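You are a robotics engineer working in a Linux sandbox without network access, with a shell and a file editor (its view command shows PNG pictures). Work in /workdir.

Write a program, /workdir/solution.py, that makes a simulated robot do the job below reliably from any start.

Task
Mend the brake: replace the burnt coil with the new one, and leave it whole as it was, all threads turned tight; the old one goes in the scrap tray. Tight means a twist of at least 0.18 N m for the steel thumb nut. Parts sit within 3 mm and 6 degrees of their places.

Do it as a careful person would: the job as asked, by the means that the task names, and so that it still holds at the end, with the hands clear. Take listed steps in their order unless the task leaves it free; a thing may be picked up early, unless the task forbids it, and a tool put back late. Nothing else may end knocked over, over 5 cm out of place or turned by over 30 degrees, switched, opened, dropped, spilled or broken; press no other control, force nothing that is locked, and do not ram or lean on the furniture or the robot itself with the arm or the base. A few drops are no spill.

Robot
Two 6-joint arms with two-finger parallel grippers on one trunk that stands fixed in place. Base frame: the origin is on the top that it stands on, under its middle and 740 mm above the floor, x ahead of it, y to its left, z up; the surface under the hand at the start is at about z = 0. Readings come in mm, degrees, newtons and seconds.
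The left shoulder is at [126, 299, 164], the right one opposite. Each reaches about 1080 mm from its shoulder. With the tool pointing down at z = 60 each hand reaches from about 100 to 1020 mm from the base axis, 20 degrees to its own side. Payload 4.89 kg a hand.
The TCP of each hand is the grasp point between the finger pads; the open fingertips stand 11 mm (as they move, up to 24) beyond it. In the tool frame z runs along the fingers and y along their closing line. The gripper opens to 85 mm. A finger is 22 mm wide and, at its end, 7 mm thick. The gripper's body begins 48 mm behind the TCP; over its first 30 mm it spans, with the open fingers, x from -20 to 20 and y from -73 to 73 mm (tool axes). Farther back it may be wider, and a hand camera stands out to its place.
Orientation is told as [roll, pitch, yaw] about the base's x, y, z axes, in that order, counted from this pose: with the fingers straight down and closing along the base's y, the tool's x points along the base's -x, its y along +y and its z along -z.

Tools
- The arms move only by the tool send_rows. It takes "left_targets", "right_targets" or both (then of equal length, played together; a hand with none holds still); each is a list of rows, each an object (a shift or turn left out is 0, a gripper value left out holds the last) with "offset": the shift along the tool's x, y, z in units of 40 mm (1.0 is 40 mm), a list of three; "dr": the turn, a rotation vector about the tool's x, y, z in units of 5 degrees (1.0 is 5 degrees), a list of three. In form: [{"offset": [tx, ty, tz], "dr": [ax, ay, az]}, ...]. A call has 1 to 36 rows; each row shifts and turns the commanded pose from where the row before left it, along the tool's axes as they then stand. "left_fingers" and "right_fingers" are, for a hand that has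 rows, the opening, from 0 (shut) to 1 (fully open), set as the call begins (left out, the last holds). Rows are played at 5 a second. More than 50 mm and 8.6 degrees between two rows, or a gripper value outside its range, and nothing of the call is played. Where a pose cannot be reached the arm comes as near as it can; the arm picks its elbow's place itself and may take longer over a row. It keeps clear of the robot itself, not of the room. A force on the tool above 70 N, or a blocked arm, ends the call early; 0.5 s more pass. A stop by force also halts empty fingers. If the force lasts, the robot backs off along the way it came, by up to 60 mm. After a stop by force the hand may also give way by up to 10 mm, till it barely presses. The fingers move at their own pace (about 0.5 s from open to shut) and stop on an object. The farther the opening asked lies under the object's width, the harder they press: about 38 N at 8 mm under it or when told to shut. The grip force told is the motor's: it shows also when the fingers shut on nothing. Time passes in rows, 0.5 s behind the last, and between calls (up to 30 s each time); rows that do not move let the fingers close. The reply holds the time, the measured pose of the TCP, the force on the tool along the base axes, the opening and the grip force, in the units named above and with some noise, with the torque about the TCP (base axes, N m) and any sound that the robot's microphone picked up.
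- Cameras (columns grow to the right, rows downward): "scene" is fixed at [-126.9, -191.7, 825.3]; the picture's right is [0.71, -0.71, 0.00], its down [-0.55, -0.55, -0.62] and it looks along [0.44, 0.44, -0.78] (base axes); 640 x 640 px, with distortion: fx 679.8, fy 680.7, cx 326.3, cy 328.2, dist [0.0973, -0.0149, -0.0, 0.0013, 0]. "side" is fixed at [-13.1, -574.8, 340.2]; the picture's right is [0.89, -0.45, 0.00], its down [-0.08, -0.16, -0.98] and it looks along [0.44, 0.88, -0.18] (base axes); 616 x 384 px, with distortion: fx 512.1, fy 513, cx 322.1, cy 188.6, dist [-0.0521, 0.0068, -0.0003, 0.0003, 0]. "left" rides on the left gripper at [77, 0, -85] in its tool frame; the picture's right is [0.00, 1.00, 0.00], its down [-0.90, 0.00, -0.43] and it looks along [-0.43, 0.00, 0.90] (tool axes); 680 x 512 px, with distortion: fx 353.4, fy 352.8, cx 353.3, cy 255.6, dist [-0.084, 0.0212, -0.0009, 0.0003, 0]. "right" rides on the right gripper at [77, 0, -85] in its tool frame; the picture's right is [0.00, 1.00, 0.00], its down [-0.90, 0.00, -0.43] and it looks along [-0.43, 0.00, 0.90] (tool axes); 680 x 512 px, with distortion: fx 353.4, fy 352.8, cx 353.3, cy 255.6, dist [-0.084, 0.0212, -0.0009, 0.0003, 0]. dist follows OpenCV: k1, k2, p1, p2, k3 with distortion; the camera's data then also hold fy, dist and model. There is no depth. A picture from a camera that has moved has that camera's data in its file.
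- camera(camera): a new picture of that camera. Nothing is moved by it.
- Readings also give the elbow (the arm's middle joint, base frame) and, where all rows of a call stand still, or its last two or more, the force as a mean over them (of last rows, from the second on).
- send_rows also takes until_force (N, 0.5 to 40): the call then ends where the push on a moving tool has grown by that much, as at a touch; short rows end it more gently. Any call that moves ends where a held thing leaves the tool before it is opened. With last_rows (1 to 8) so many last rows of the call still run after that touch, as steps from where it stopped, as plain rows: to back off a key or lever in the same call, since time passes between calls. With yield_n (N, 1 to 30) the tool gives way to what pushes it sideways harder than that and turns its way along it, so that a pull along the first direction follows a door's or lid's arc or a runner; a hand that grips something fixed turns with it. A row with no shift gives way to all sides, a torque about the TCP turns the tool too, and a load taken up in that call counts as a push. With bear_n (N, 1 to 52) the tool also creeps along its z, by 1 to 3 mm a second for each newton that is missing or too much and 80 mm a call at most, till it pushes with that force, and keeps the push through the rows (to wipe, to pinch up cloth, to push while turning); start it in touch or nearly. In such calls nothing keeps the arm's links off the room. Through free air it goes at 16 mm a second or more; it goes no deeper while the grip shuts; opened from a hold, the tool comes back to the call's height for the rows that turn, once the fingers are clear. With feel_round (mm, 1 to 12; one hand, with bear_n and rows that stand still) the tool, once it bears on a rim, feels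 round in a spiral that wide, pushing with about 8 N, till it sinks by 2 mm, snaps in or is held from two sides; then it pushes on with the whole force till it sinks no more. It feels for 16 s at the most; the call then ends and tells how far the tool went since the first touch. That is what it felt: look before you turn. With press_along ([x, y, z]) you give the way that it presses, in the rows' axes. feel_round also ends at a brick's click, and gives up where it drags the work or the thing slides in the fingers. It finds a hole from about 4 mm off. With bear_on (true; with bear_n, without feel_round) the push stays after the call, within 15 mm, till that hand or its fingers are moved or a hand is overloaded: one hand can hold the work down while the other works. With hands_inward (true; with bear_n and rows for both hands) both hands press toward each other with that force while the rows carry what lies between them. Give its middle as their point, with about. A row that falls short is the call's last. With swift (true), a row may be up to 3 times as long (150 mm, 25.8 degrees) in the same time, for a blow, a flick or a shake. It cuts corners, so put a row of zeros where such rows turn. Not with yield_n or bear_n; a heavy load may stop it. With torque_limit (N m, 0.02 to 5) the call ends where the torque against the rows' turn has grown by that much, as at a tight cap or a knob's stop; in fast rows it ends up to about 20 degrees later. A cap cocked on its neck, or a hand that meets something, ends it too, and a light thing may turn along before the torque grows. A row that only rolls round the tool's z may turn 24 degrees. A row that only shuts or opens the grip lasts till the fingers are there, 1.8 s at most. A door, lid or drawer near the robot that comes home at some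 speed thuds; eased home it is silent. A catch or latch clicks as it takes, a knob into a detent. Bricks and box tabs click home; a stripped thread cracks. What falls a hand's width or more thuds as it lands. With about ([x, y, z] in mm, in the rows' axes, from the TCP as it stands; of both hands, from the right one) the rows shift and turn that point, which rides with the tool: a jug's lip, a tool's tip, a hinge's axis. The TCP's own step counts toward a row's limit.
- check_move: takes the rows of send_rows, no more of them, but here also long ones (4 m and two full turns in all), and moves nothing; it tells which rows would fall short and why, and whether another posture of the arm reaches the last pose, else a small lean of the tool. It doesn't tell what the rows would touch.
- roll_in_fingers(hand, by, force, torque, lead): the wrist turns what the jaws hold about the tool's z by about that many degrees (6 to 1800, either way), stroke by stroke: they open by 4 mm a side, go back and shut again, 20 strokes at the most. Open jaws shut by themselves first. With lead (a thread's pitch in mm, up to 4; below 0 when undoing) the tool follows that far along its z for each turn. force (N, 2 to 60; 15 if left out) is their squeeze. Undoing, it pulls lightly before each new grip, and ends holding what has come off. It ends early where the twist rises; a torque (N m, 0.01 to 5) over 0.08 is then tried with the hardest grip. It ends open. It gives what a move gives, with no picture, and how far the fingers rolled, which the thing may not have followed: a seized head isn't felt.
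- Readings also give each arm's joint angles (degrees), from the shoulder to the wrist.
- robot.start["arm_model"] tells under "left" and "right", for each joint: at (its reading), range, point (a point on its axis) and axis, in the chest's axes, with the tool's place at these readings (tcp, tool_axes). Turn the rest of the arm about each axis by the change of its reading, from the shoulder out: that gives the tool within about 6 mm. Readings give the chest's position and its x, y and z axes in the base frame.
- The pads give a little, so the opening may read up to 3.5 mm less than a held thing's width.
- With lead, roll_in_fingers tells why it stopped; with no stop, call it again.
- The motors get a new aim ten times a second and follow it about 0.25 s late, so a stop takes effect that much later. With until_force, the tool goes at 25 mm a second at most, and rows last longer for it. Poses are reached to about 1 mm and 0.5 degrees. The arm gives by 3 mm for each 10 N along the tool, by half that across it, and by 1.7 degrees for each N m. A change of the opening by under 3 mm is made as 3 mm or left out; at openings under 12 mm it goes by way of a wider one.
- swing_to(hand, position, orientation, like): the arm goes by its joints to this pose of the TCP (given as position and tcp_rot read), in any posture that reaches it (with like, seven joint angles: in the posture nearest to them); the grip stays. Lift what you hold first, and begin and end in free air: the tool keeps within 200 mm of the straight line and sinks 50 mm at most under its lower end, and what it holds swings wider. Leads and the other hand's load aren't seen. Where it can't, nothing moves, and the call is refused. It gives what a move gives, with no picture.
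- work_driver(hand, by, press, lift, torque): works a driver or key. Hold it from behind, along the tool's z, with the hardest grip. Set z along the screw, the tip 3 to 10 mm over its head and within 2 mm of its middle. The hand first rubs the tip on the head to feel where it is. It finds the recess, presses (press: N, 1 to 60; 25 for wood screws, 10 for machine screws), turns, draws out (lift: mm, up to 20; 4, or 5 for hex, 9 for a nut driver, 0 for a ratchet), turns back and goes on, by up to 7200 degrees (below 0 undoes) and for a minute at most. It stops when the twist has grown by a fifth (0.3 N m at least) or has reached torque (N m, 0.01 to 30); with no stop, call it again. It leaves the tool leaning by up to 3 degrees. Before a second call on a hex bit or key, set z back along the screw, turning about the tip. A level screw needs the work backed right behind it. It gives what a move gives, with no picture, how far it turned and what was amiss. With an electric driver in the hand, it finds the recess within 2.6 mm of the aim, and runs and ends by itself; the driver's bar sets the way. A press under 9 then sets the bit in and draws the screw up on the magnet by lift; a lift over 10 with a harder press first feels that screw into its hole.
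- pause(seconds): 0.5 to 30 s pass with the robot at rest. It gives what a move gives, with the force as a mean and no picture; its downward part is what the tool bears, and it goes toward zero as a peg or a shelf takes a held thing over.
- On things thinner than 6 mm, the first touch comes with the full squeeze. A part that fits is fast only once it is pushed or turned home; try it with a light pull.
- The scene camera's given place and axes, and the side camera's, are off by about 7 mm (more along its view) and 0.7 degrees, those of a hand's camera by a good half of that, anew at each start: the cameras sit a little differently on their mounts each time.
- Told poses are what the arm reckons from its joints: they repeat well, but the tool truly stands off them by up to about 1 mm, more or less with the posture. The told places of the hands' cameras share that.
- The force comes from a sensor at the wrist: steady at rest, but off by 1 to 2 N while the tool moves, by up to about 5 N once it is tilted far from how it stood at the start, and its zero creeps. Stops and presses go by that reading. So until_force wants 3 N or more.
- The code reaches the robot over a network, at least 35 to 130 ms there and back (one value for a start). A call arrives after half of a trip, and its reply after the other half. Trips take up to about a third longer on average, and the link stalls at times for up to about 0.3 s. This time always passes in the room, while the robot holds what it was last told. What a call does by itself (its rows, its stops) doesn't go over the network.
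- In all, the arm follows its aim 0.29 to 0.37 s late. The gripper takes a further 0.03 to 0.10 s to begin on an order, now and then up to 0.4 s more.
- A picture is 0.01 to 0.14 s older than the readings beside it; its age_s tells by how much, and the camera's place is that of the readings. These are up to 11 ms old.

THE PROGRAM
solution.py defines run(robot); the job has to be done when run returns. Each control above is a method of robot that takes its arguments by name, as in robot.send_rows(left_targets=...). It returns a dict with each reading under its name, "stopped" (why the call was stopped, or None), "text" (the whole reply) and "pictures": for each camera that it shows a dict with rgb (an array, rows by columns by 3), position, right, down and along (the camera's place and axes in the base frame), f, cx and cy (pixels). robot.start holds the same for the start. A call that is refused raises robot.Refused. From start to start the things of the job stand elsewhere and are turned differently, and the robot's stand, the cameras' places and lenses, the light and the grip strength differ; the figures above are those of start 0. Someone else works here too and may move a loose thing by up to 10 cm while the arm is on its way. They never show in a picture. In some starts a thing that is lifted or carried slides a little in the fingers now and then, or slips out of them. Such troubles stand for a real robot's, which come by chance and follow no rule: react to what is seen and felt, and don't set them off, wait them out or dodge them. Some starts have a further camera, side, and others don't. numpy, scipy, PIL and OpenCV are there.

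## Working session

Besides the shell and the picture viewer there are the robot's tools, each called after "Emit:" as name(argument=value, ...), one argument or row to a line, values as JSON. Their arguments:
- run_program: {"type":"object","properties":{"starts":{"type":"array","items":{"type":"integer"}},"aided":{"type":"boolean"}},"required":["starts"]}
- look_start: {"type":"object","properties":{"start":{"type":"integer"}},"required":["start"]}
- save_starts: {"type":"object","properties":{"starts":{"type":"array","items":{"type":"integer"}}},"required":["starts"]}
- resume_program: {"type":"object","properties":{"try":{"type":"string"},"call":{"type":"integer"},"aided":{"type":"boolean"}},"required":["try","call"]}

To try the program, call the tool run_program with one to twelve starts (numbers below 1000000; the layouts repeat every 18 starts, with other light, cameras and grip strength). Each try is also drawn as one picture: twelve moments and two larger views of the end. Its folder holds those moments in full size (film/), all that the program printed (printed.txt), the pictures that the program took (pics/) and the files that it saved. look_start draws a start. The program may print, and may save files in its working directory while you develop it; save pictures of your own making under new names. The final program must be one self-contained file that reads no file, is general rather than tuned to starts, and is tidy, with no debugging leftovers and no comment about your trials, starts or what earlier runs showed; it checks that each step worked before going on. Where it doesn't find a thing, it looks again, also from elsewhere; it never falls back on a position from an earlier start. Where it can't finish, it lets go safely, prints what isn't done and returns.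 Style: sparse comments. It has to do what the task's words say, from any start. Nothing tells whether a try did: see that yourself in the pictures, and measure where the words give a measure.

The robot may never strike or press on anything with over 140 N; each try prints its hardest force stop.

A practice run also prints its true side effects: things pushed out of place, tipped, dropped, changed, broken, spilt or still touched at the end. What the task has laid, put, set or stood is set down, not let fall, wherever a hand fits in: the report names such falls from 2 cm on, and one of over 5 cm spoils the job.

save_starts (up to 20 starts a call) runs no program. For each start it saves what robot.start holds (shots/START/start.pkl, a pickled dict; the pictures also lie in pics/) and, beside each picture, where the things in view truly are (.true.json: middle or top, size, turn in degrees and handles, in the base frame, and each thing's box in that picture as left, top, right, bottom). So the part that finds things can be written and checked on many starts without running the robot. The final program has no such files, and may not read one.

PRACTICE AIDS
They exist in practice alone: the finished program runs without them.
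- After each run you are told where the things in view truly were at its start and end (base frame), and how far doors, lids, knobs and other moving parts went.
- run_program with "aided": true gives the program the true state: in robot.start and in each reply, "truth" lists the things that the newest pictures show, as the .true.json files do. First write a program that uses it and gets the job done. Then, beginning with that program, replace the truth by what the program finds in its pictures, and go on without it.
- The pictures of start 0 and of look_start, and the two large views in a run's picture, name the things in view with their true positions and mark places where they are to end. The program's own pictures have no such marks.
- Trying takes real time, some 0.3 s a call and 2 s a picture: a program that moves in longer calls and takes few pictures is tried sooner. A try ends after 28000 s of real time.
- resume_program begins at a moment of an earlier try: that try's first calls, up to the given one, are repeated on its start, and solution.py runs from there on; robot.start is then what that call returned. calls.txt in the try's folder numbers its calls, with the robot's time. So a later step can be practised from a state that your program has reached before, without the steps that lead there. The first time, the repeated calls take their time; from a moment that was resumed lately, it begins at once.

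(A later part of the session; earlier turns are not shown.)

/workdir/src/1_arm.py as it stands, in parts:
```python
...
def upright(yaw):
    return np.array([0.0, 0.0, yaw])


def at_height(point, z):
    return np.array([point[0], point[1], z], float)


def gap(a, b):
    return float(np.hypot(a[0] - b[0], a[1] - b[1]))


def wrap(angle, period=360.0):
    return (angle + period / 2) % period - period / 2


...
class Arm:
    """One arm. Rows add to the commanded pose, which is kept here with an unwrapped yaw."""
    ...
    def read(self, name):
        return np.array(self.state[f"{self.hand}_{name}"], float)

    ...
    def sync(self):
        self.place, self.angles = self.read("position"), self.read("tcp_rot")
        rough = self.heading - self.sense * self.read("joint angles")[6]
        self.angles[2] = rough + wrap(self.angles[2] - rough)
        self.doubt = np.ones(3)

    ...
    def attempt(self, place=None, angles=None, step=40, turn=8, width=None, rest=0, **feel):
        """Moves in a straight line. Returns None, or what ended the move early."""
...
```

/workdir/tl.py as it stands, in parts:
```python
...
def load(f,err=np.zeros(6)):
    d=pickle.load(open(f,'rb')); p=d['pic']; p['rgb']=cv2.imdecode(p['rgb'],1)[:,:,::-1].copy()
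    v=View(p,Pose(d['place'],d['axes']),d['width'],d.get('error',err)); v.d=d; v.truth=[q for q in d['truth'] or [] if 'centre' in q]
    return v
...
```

View /workdir/v/a.png

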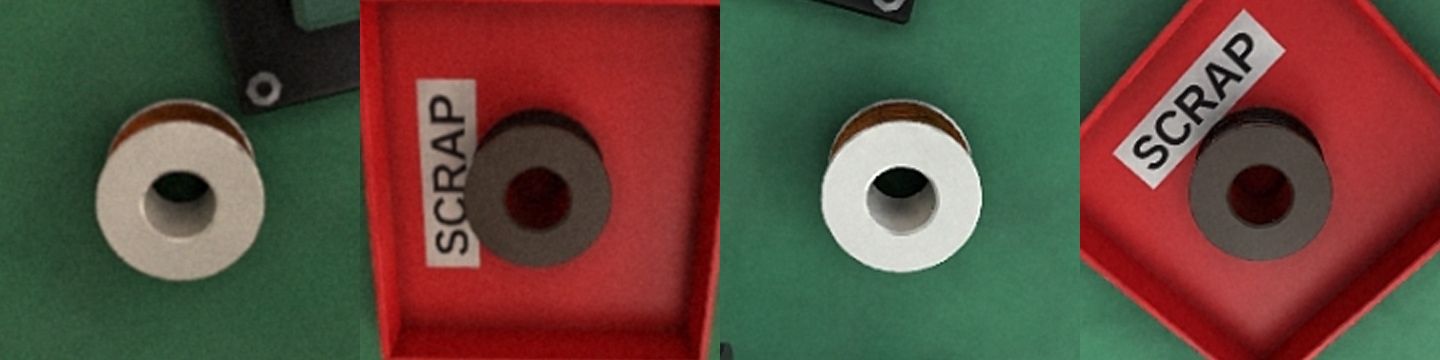

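Emit:
run_program(
  starts=[210,211,212,213,214,215,216,217,218,219],
)

```text
start 210: the program ran to its end; ended at 996 s after 446 calls; force stops 0; side effects: none; picture: runs/033_start210/film.png
truly, at the start (base frame, mm): spool brake body middle [225.0, 150.0, 43.0], turned -90.0 degrees; new coil middle [293.0, 265.0, 15.0], turned -77.0 degrees; steel coil shell middle [225.0, 150.0, 37.0], turned -90.0 degrees; lined brake disc middle [225.0, 150.0, 60.0], turned -90.0 degrees; orange brake bridge middle [225.0, 150.0, 73.0], turned -90.0 degrees; steel thumb nut middle [225.0, 205.0, 86.0], turned -90.0 degrees; steel thumb nut middle [225.0, 95.0, 86.0], turned -90.0 degrees; scrap tray top [345.0, -58.0, 4.0], turned -90.0 degrees; leaflet middle [614.0, 47.0, 133.0], turned -82.0 degrees; scrap tray middle [345.0, -58.0, 14.0], turned -90.0 degrees
truly, at the end (base frame, mm): spool brake body middle [225.0, 150.0, 43.0], turned -90.0 degrees; new coil middle [225.0, 149.0, 35.0], turned -76.0 degrees; steel coil shell middle [225.0, 149.0, 37.0], turned -90.0 degrees; lined brake disc middle [225.0, 150.0, 60.0], turned -90.0 degrees; orange brake bridge middle [225.0, 150.0, 73.0], turned -90.0 degrees; steel thumb nut middle [225.0, 205.0, 86.0], turned 72.0 degrees; steel thumb nut middle [225.0, 95.0, 86.0], turned 34.0 degrees; burnt coil middle [344.0, -56.0, 19.0], turned -90.0 degrees; scrap tray top [345.0, -58.0, 4.0], turned -90.0 degrees; scrap tray middle [345.0, -58.0, 14.0], turned -90.0 degrees; leaflet middle [614.0, 47.0, 133.0], turned -82.0 degrees
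The brake is mended.

start 211: the program ran to its end; ended at 1165 s after 573 calls; force stops 0; side effects: none; picture: runs/033_start211/film.png
truly, at the start (base frame, mm): spool brake body middle [125.0, 50.0, 43.0], turned -90.0 degrees; new coil middle [116.0, 256.0, 15.0], turned 14.0 degrees; steel coil shell middle [125.0, 50.0, 37.0], turned -90.0 degrees; lined brake disc middle [125.0, 50.0, 60.0], turned -90.0 degrees; orange brake bridge middle [125.0, 50.0, 73.0], turned -90.0 degrees; steel thumb nut middle [125.0, 105.0, 86.0], turned -90.0 degrees; steel thumb nut middle [125.0, -5.0, 86.0], turned -90.0 degrees; leaflet middle [462.0, 103.0, 133.0], turned -81.0 degrees
truly, at the end (base frame, mm): spool brake body middle [125.0, 50.0, 43.0], turned -90.0 degrees; new coil middle [125.0, 50.0, 35.0], turned -31.0 degrees; steel coil shell middle [125.0, 51.0, 37.0], turned -88.0 degrees; lined brake disc middle [125.0, 50.0, 60.0], turned -90.0 degrees; orange brake bridge middle [126.0, 49.0, 73.0], turned -90.0 degrees; steel thumb nut middle [125.0, 105.0, 86.0], turned 103.0 degrees; steel thumb nut middle [125.0, -5.0, 86.0], turned 42.0 degrees; burnt coil middle [129.0, -258.0, 19.0], turned 101.0 degrees; scrap tray top [129.0, -256.0, 4.0], turned -80.0 degrees; leaflet middle [462.0, 103.0, 133.0], turned -81.0 degrees; scrap tray middle [129.0, -256.0, 14.0], turned -80.0 degrees
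the thumb nut slipped out of the fingers
The brake is mended.

start 212: the program ran to its end; ended at 960 s after 462 calls; force stops 0; side effects: none; picture: runs/033_start212/film.png
truly, at the start (base frame, mm): spool brake body middle [275.0, 200.0, 43.0], turned -90.0 degrees; new coil middle [225.0, 430.0, 15.0], turned 80.0 degrees; steel coil shell middle [275.0, 200.0, 37.0], turned -90.0 degrees; lined brake disc middle [275.0, 200.0, 60.0], turned -90.0 degrees; orange brake bridge middle [275.0, 200.0, 73.0], turned -90.0 degrees; steel thumb nut middle [275.0, 255.0, 86.0], turned -90.0 degrees; steel thumb nut middle [275.0, 145.0, 86.0], turned -90.0 degrees; scrap tray top [264.0, -54.0, 4.0], turned -83.0 degrees; scrap tray middle [264.0, -54.0, 14.0], turned -83.0 degrees; leaflet middle [659.0, 115.0, 133.0], turned -92.0 degrees
truly, at the end (base frame, mm): spool brake body middle [275.0, 200.0, 43.0], turned -90.0 degrees; new coil middle [275.0, 200.0, 35.0], turned 48.0 degrees; steel coil shell middle [276.0, 199.0, 37.0], turned -90.0 degrees; lined brake disc middle [275.0, 200.0, 60.0], turned -90.0 degrees; orange brake bridge middle [275.0, 200.0, 73.0], turned -90.0 degrees; steel thumb nut middle [275.0, 255.0, 86.0], turned 70.0 degrees; steel thumb nut middle [275.0, 145.0, 86.0], turned 34.0 degrees; burnt coil middle [267.0, -54.0, 19.0], turned -82.0 degrees; scrap tray top [264.0, -54.0, 4.0], turned -83.0 degrees; leaflet middle [659.0, 115.0, 133.0], turned -92.0 degrees; scrap tray middle [264.0, -54.0, 14.0], turned -83.0 degrees
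The brake is mended.

start 213: the program ran to its end; ended at 996 s after 436 calls; force stops 0; side effects: none; picture: runs/033_start213/film.png
truly, at the start (base frame, mm): spool brake body middle [275.0, 200.0, 43.0], turned -90.0 degrees; new coil middle [161.0, 266.0, 15.0], turned -70.0 degrees; steel coil shell middle [275.0, 200.0, 37.0], turned -90.0 degrees; lined brake disc middle [275.0, 200.0, 60.0], turned -90.0 degrees; orange brake bridge middle [275.0, 200.0, 73.0], turned -90.0 degrees; steel thumb nut middle [275.0, 255.0, 86.0], turned -90.0 degrees; steel thumb nut middle [275.0, 145.0, 86.0], turned -90.0 degrees; scrap tray top [276.0, -56.0, 4.0], turned -83.0 degrees; leaflet middle [620.0, 87.0, 133.0], turned -84.0 degrees; scrap tray middle [276.0, -56.0, 14.0], turned -83.0 degrees
truly, at the end (base frame, mm): spool brake body middle [275.0, 200.0, 43.0], turned -90.0 degrees; new coil middle [275.0, 200.0, 35.0], turned -84.0 degrees; steel coil shell middle [275.0, 200.0, 37.0], turned -90.0 degrees; lined brake disc middle [275.0, 200.0, 60.0], turned -90.0 degrees; orange brake bridge middle [275.0, 200.0, 73.0], turned -90.0 degrees; steel thumb nut middle [275.0, 255.0, 86.0], turned 14.0 degrees; steel thumb nut middle [275.0, 145.0, 86.0], turned 36.0 degrees; burnt coil middle [276.0, -58.0, 19.0], turned -82.0 degrees; scrap tray top [276.0, -56.0, 4.0], turned -83.0 degrees; leaflet middle [620.0, 87.0, 133.0], turned -84.0 degrees; scrap tray middle [276.0, -56.0, 14.0], turned -83.0 degrees
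The brake is mended.

start 214: the program ran to its end; ended at 983 s after 505 calls; force stops 0; side effects: none; picture: runs/033_start214/film.png
truly, at the start (base frame, mm): spool brake body middle [225.0, 150.0, 43.0], turned -90.0 degrees; new coil middle [205.0, 427.0, 15.0], turned -94.0 degrees; steel coil shell middle [225.0, 150.0, 37.0], turned -90.0 degrees; lined brake disc middle [225.0, 150.0, 60.0], turned -90.0 degrees; orange brake bridge middle [225.0, 150.0, 73.0], turned -90.0 degrees; steel thumb nut middle [225.0, 205.0, 86.0], turned -90.0 degrees; steel thumb nut middle [225.0, 95.0, 86.0], turned -90.0 degrees; scrap tray top [156.0, -154.0, 4.0], turned -62.0 degrees; leaflet middle [572.0, 181.0, 133.0], turned -85.0 degrees
truly, at the end (base frame, mm): spool brake body middle [225.0, 150.0, 43.0], turned -90.0 degrees; steel coil shell middle [225.0, 150.0, 37.0], turned -90.0 degrees; lined brake disc middle [225.0, 149.0, 60.0], turned -90.0 degrees; orange brake bridge middle [225.0, 151.0, 73.0], turned -90.0 degrees; steel thumb nut middle [225.0, 205.0, 86.0], turned 14.0 degrees; steel thumb nut middle [225.0, 95.0, 86.0], turned 23.0 degrees; burnt coil middle [158.0, -155.0, 19.0], turned -107.0 degrees; scrap tray top [156.0, -154.0, 4.0], turned -62.0 degrees; leaflet middle [572.0, 181.0, 133.0], turned -85.0 degrees
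The brake is mended.

start 215: the program ran to its end; ended at 976 s after 435 calls; force stops 0; side effects: none; picture: runs/033_start215/film.png
truly, at the start (base frame, mm): spool brake body middle [225.0, 150.0, 43.0], turned -90.0 degrees; new coil middle [370.0, 184.0, 15.0], turned 103.0 degrees; steel coil shell middle [225.0, 150.0, 37.0], turned -90.0 degrees; lined brake disc middle [225.0, 150.0, 60.0], turned -90.0 degrees; orange brake bridge middle [225.0, 150.0, 73.0], turned -90.0 degrees; steel thumb nut middle [225.0, 205.0, 86.0], turned -90.0 degrees; steel thumb nut middle [225.0, 95.0, 86.0], turned -90.0 degrees; scrap tray top [173.0, -128.0, 4.0], turned -91.0 degrees; leaflet middle [532.0, 193.0, 133.0], turned -90.0 degrees; scrap tray middle [173.0, -128.0, 14.0], turned -91.0 degrees
truly, at the end (base frame, mm): spool brake body middle [225.0, 150.0, 43.0], turned -90.0 degrees; new coil middle [225.0, 150.0, 35.0], turned 104.0 degrees; steel coil shell middle [225.0, 149.0, 37.0], turned -90.0 degrees; lined brake disc middle [225.0, 150.0, 60.0], turned -95.0 degrees; orange brake bridge middle [225.0, 150.0, 73.0], turned -90.0 degrees; steel thumb nut middle [225.0, 205.0, 86.0], turned 43.0 degrees; steel thumb nut middle [225.0, 95.0, 86.0], turned 36.0 degrees; burnt coil middle [174.0, -128.0, 19.0], turned -94.0 degrees; scrap tray top [173.0, -128.0, 4.0], turned -91.0 degrees; leaflet middle [532.0, 193.0, 133.0], turned -90.0 degrees; scrap tray middle [173.0, -128.0, 14.0], turned -91.0 degrees
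The brake is mended.

start 216: the program ran to its end; ended at 924 s after 433 calls; force stops 0; side effects: none; picture: runs/033_start216/film.png
truly, at the start (base frame, mm): spool brake body middle [225.0, 200.0, 43.0], turned -90.0 degrees; new coil middle [303.0, 309.0, 15.0], turned -17.0 degrees; steel coil shell middle [225.0, 200.0, 37.0], turned -90.0 degrees; lined brake disc middle [225.0, 200.0, 60.0], turned -90.0 degrees; orange brake bridge middle [225.0, 200.0, 73.0], turned -90.0 degrees; steel thumb nut middle [225.0, 255.0, 86.0], turned -90.0 degrees; steel thumb nut middle [225.0, 145.0, 86.0], turned -90.0 degrees; scrap tray top [209.0, -18.0, 4.0], turned -94.0 degrees; leaflet middle [513.0, 74.0, 133.0], turned -96.0 degrees; scrap tray middle [209.0, -18.0, 14.0], turned -94.0 degrees
truly, at the end (base frame, mm): spool brake body middle [225.0, 200.0, 43.0], turned -90.0 degrees; new coil middle [225.0, 200.0, 35.0], turned -2.0 degrees; steel coil shell middle [226.0, 201.0, 37.0], turned -90.0 degrees; lined brake disc middle [225.0, 200.0, 60.0], turned -90.0 degrees; orange brake bridge middle [225.0, 200.0, 73.0], turned -90.0 degrees; steel thumb nut middle [225.0, 255.0, 86.0], turned 72.0 degrees; steel thumb nut middle [225.0, 145.0, 86.0], turned 38.0 degrees; burnt coil middle [210.0, -19.0, 19.0], turned -94.0 degrees; scrap tray top [209.0, -18.0, 4.0], turned -94.0 degrees; leaflet middle [513.0, 74.0, 133.0], turned -96.0 degrees; scrap tray middle [209.0, -18.0, 14.0], turned -94.0 degrees
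The brake is mended.

start 217: the program ran to its end; ended at 1098 s after 548 calls; force stops 0; side effects: none; picture: runs/033_start217/film.png
truly, at the start (base frame, mm): spool brake body middle [175.0, 100.0, 43.0], turned -90.0 degrees; new coil middle [110.0, 241.0, 15.0], turned -40.0 degrees; steel coil shell middle [175.0, 100.0, 37.0], turned -90.0 degrees; lined brake disc middle [175.0, 100.0, 60.0], turned -90.0 degrees; orange brake bridge middle [175.0, 100.0, 73.0], turned -90.0 degrees; steel thumb nut middle [175.0, 155.0, 86.0], turned -90.0 degrees; steel thumb nut middle [175.0, 45.0, 86.0], turned -90.0 degrees; scrap tray top [177.0, -201.0, 4.0], turned -113.0 degrees; leaflet middle [523.0, 187.0, 133.0], turned -81.0 degrees
truly, at the end (base frame, mm): spool brake body middle [175.0, 100.0, 43.0], turned -90.0 degrees; new coil middle [175.0, 100.0, 35.0], turned -84.0 degrees; steel coil shell middle [175.0, 100.0, 37.0], turned -60.0 degrees; lined brake disc middle [175.0, 100.0, 60.0], turned -90.0 degrees; orange brake bridge middle [175.0, 100.0, 73.0], turned -90.0 degrees; steel thumb nut middle [175.0, 155.0, 86.0], turned -65.0 degrees; steel thumb nut middle [175.0, 45.0, 86.0], turned 39.0 degrees; burnt coil middle [176.0, -201.0, 19.0], turned -24.0 degrees; scrap tray top [177.0, -201.0, 4.0], turned -113.0 degrees; leaflet middle [523.0, 187.0, 133.0], turned -81.0 degrees
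the coil shell slipped out of the fingers
the thumb nut slipped out of the fingers
The brake is mended.

start 218: the program ran to its end; ended at 995 s after 443 calls; force stops 0; side effects: none; picture: runs/033_start218/film.png
truly, at the start (base frame, mm): spool brake body middle [225.0, 50.0, 43.0], turned -90.0 degrees; new coil middle [94.0, 276.0, 15.0], turned 46.0 degrees; steel coil shell middle [225.0, 50.0, 37.0], turned -90.0 degrees; lined brake disc middle [225.0, 50.0, 60.0], turned -90.0 degrees; orange brake bridge middle [225.0, 50.0, 73.0], turned -90.0 degrees; steel thumb nut middle [225.0, 105.0, 86.0], turned -90.0 degrees; steel thumb nut middle [225.0, -5.0, 86.0], turned -90.0 degrees; scrap tray top [170.0, -148.0, 4.0], turned -80.0 degrees; leaflet middle [631.0, 43.0, 133.0], turned -96.0 degrees
truly, at the end (base frame, mm): spool brake body middle [225.0, 50.0, 43.0], turned -90.0 degrees; new coil middle [225.0, 50.0, 35.0], turned 31.0 degrees; steel coil shell middle [225.0, 49.0, 37.0], turned -90.0 degrees; lined brake disc middle [225.0, 50.0, 60.0], turned -90.0 degrees; orange brake bridge middle [225.0, 49.0, 73.0], turned -90.0 degrees; steel thumb nut middle [225.0, 105.0, 86.0], turned 40.0 degrees; steel thumb nut middle [225.0, -5.0, 86.0], turned 30.0 degrees; burnt coil middle [171.0, -150.0, 19.0], turned -78.0 degrees; scrap tray top [170.0, -148.0, 4.0], turned -80.0 degrees; scrap tray middle [170.0, -148.0, 14.0], turned -80.0 degrees; leaflet middle [631.0, 43.0, 133.0], turned -96.0 degrees
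The brake is mended.

start 219: the program ran to its end; ended at 984 s after 446 calls; force stops 0; side effects: none; picture: runs/033_start219/film.png
truly, at the start (base frame, mm): spool brake body middle [275.0, 100.0, 43.0], turned -90.0 degrees; new coil middle [304.0, 238.0, 15.0], turned 22.0 degrees; steel coil shell middle [275.0, 100.0, 37.0], turned -90.0 degrees; lined brake disc middle [275.0, 100.0, 60.0], turned -90.0 degrees; orange brake bridge middle [275.0, 100.0, 73.0], turned -90.0 degrees; steel thumb nut middle [275.0, 155.0, 86.0], turned -90.0 degrees; steel thumb nut middle [275.0, 45.0, 86.0], turned -90.0 degrees; scrap tray top [225.0, -79.0, 4.0], turned -68.0 degrees; leaflet middle [587.0, 145.0, 133.0], turned -108.0 degrees
truly, at the end (base frame, mm): spool brake body middle [275.0, 100.0, 43.0], turned -90.0 degrees; new coil middle [275.0, 100.0, 35.0], turned 22.0 degrees; steel coil shell middle [275.0, 101.0, 37.0], turned -90.0 degrees; lined brake disc middle [275.0, 100.0, 60.0], turned -90.0 degrees; orange brake bridge middle [275.0, 100.0, 73.0], turned -90.0 degrees; steel thumb nut middle [275.0, 155.0, 86.0], turned 31.0 degrees; steel thumb nut middle [275.0, 45.0, 86.0], turned 28.0 degrees; burnt coil middle [227.0, -78.0, 19.0], turned -111.0 degrees; scrap tray top [225.0, -79.0, 4.0], turned -68.0 degrees; leaflet middle [587.0, 145.0, 133.0], turned -108.0 degrees; scrap tray middle [225.0, -79.0, 14.0], turned -68.0 degrees
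The brake is mended.
```

```bash
cd /workdir; for d in runs/033_start*; do echo -n "$(grep -c roll_in $d/calls.txt) "; done; cat > src/x_probe.py <<'E'


def run(robot):
    import pickle
    start = pickle.load(open('/workdir/shots/3/start.pkl', 'rb'))
    arm = Arm.__new__(Arm); arm.robot, arm.hand = robot, 'right'
    arm.sense = np.sign(start['arm_model']['right']['axis'][0][2])
    arm.state = robot.pause(seconds=0.5); arm.sync()
    seen = {}
    def look(camera='right'):
        t = [q for q in robot.camera(camera=camera)['truth'] if 'centre' in q]
        seen.update({q['name'] + str(int(q['centre'][1] // 50)) * ('nut' in q['name']): q for q in t}); return t
    look('scene'); look()
    for c in [q['centre'] for q in seen.values() if 'thumb' in q['name']]:
        yaw = lambda: min((q for q in look() if 'thumb' in q['name']), key=lambda q: gap(q['centre'], c))['yaw']
        arm.attempt(at_height(c, 138), upright(arm.heading + 20), width=36, rest=2); look()
        arm.attempt(at_height(c, 104.2), step=5, rest=2); y0 = yaw()
        arm.attempt(width=0, rest=3); grip = float(arm.read('grip_force'))
        arm.attempt(angles=upright(arm.yaw - 40), turn=4)
        print(f'spare {wrap(y0 - yaw()):.0f} deg at {grip:.0f} N')
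        arm.attempt(width=36, rest=2); arm.attempt(at_height(arm.place, 138), step=8)
    print({k: (q['centre'], q.get('tilt')) for k, q in seen.items() if 'coil' in k or 'disc' in k or 'bridge' in k})
E
cat src/1_arm.py src/x_probe.py > solution.py
```

```text
16 16 16 16 16 16 16 16 16 16 
```

Emit:
resume_program(
  try="033_start214",
  call=505,
  aided=true,
)

```text
start 214: the program ran to its end; ended at 1012 s after 21 calls; force stops 0; side effects: none; picture: runs/034_start214/film.png
truly, at the start (base frame, mm): spool brake body middle [225.0, 150.0, 43.0], turned -90.0 degrees; new coil middle [205.0, 427.0, 15.0], turned -94.0 degrees; steel coil shell middle [225.0, 150.0, 37.0], turned -90.0 degrees; lined brake disc middle [225.0, 150.0, 60.0], turned -90.0 degrees; orange brake bridge middle [225.0, 150.0, 73.0], turned -90.0 degrees; steel thumb nut middle [225.0, 205.0, 86.0], turned -90.0 degrees; steel thumb nut middle [225.0, 95.0, 86.0], turned -90.0 degrees; scrap tray top [156.0, -154.0, 4.0], turned -62.0 degrees; leaflet middle [572.0, 181.0, 133.0], turned -85.0 degrees
truly, at the end (base frame, mm): spool brake body middle [225.0, 150.0, 43.0], turned -90.0 degrees; steel coil shell middle [225.0, 150.0, 37.0], turned -90.0 degrees; lined brake disc middle [225.0, 149.0, 60.0], turned -90.0 degrees; orange brake bridge middle [225.0, 151.0, 73.0], turned -90.0 degrees; steel thumb nut middle [225.0, 205.0, 86.0], turned 14.0 degrees; steel thumb nut middle [225.0, 95.0, 86.0], turned 23.0 degrees; burnt coil middle [158.0, -155.0, 19.0], turned -107.0 degrees; scrap tray top [156.0, -154.0, 4.0], turned -62.0 degrees; scrap tray middle [156.0, -154.0, 14.0], turned -62.0 degrees; leaflet middle [572.0, 181.0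, 133.0], turned -85.0 degrees
spare 0 deg at 35 N
spare 0 deg at 35 N
{'new coil': ([225.0, 149.0, 35.0], 0), 'steel coil shell': ([225.0, 150.0, 37.0], 0), 'lined brake disc': ([225.0, 149.0, 60.0], 0), 'orange brake bridge': ([225.0, 151.0, 73.0], 0), 'burnt coil': ([158.0, -155.0, 19.0], 0)}
```

Emit:
resume_program(
  try="033_start217",
  call=548,
  aided=true,
)

```text
start 217: the program ran to its end; ended at 1127 s after 21 calls; force stops 0; side effects: none; picture: runs/035_start217/film.png
truly, at the start (base frame, mm): spool brake body middle [175.0, 100.0, 43.0], turned -90.0 degrees; new coil middle [110.0, 241.0, 15.0], turned -40.0 degrees; steel coil shell middle [175.0, 100.0, 37.0], turned -90.0 degrees; lined brake disc middle [175.0, 100.0, 60.0], turned -90.0 degrees; orange brake bridge middle [175.0, 100.0, 73.0], turned -90.0 degrees; steel thumb nut middle [175.0, 155.0, 86.0], turned -90.0 degrees; steel thumb nut middle [175.0, 45.0, 86.0], turned -90.0 degrees; scrap tray top [177.0, -201.0, 4.0], turned -113.0 degrees; leaflet middle [523.0, 187.0, 133.0], turned -81.0 degrees
truly, at the end (base frame, mm): spool brake body middle [175.0, 100.0, 43.0], turned -90.0 degrees; new coil middle [175.0, 100.0, 35.0], turned -84.0 degrees; steel coil shell middle [175.0, 100.0, 37.0], turned -60.0 degrees; lined brake disc middle [175.0, 100.0, 60.0], turned -90.0 degrees; orange brake bridge middle [175.0, 100.0, 73.0], turned -90.0 degrees; steel thumb nut middle [175.0, 155.0, 86.0], turned -65.0 degrees; steel thumb nut middle [175.0, 45.0, 86.0], turned 39.0 degrees; scrap tray top [177.0, -201.0, 4.0], turned -113.0 degrees; scrap tray middle [177.0, -201.0, 14.0], turned -113.0 degrees; leaflet middle [523.0, 187.0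, 133.0], turned -81.0 degrees
spare 0 deg at 36 N
spare 0 deg at 36 N
{'new coil': ([175.0, 100.0, 35.0], 0), 'steel coil shell': ([175.0, 100.0, 37.0], 0), 'lined brake disc': ([175.0, 100.0, 60.0], 0), 'orange brake bridge': ([175.0, 100.0, 73.0], 0), 'burnt coil': ([176.0, -201.0, 19.0], 0)}
```

Emit:
resume_program(
  try="033_start211",
  call=573,
  aided=true,
)

```text
start 211: the program ran to its end; ended at 1194 s after 21 calls; force stops 0; side effects: none; picture: runs/036_start211/film.png
truly, at the start (base frame, mm): spool brake body middle [125.0, 50.0, 43.0], turned -90.0 degrees; new coil middle [116.0, 256.0, 15.0], turned 14.0 degrees; steel coil shell middle [125.0, 50.0, 37.0], turned -90.0 degrees; lined brake disc middle [125.0, 50.0, 60.0], turned -90.0 degrees; orange brake bridge middle [125.0, 50.0, 73.0], turned -90.0 degrees; steel thumb nut middle [125.0, 105.0, 86.0], turned -90.0 degrees; steel thumb nut middle [125.0, -5.0, 86.0], turned -90.0 degrees; leaflet middle [462.0, 103.0, 133.0], turned -81.0 degrees
truly, at the end (base frame, mm): spool brake body middle [125.0, 50.0, 43.0], turned -90.0 degrees; new coil middle [125.0, 50.0, 35.0], turned -31.0 degrees; steel coil shell middle [125.0, 51.0, 37.0], turned -88.0 degrees; lined brake disc middle [125.0, 50.0, 60.0], turned -90.0 degrees; orange brake bridge middle [126.0, 49.0, 73.0], turned -90.0 degrees; steel thumb nut middle [125.0, 105.0, 86.0], turned 103.0 degrees; steel thumb nut middle [125.0, -5.0, 86.0], turned 42.0 degrees; burnt coil middle [129.0, -258.0, 19.0], turned 101.0 degrees; scrap tray top [129.0, -256.0, 4.0], turned -80.0 degrees; scrap tray middle [129.0, -256.0, 14.0], turned -80.0 degrees; leaflet middle [462.0, 103.0, 133.0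], turned -81.0 degrees
spare 0 deg at 32 N
spare 0 deg at 32 N
{'new coil': ([125.0, 50.0, 35.0], 0), 'steel coil shell': ([125.0, 51.0, 37.0], 0), 'lined brake disc': ([125.0, 50.0, 60.0], 0), 'orange brake bridge': ([126.0, 49.0, 73.0], 0), 'burnt coil': ([129.0, -258.0, 19.0], 0)}
```

```bash
cd /workdir && cp final_v2.py solution.py && cmp solution.py runs/033_start210/solution.py && echo restored
```

```text
restored
```

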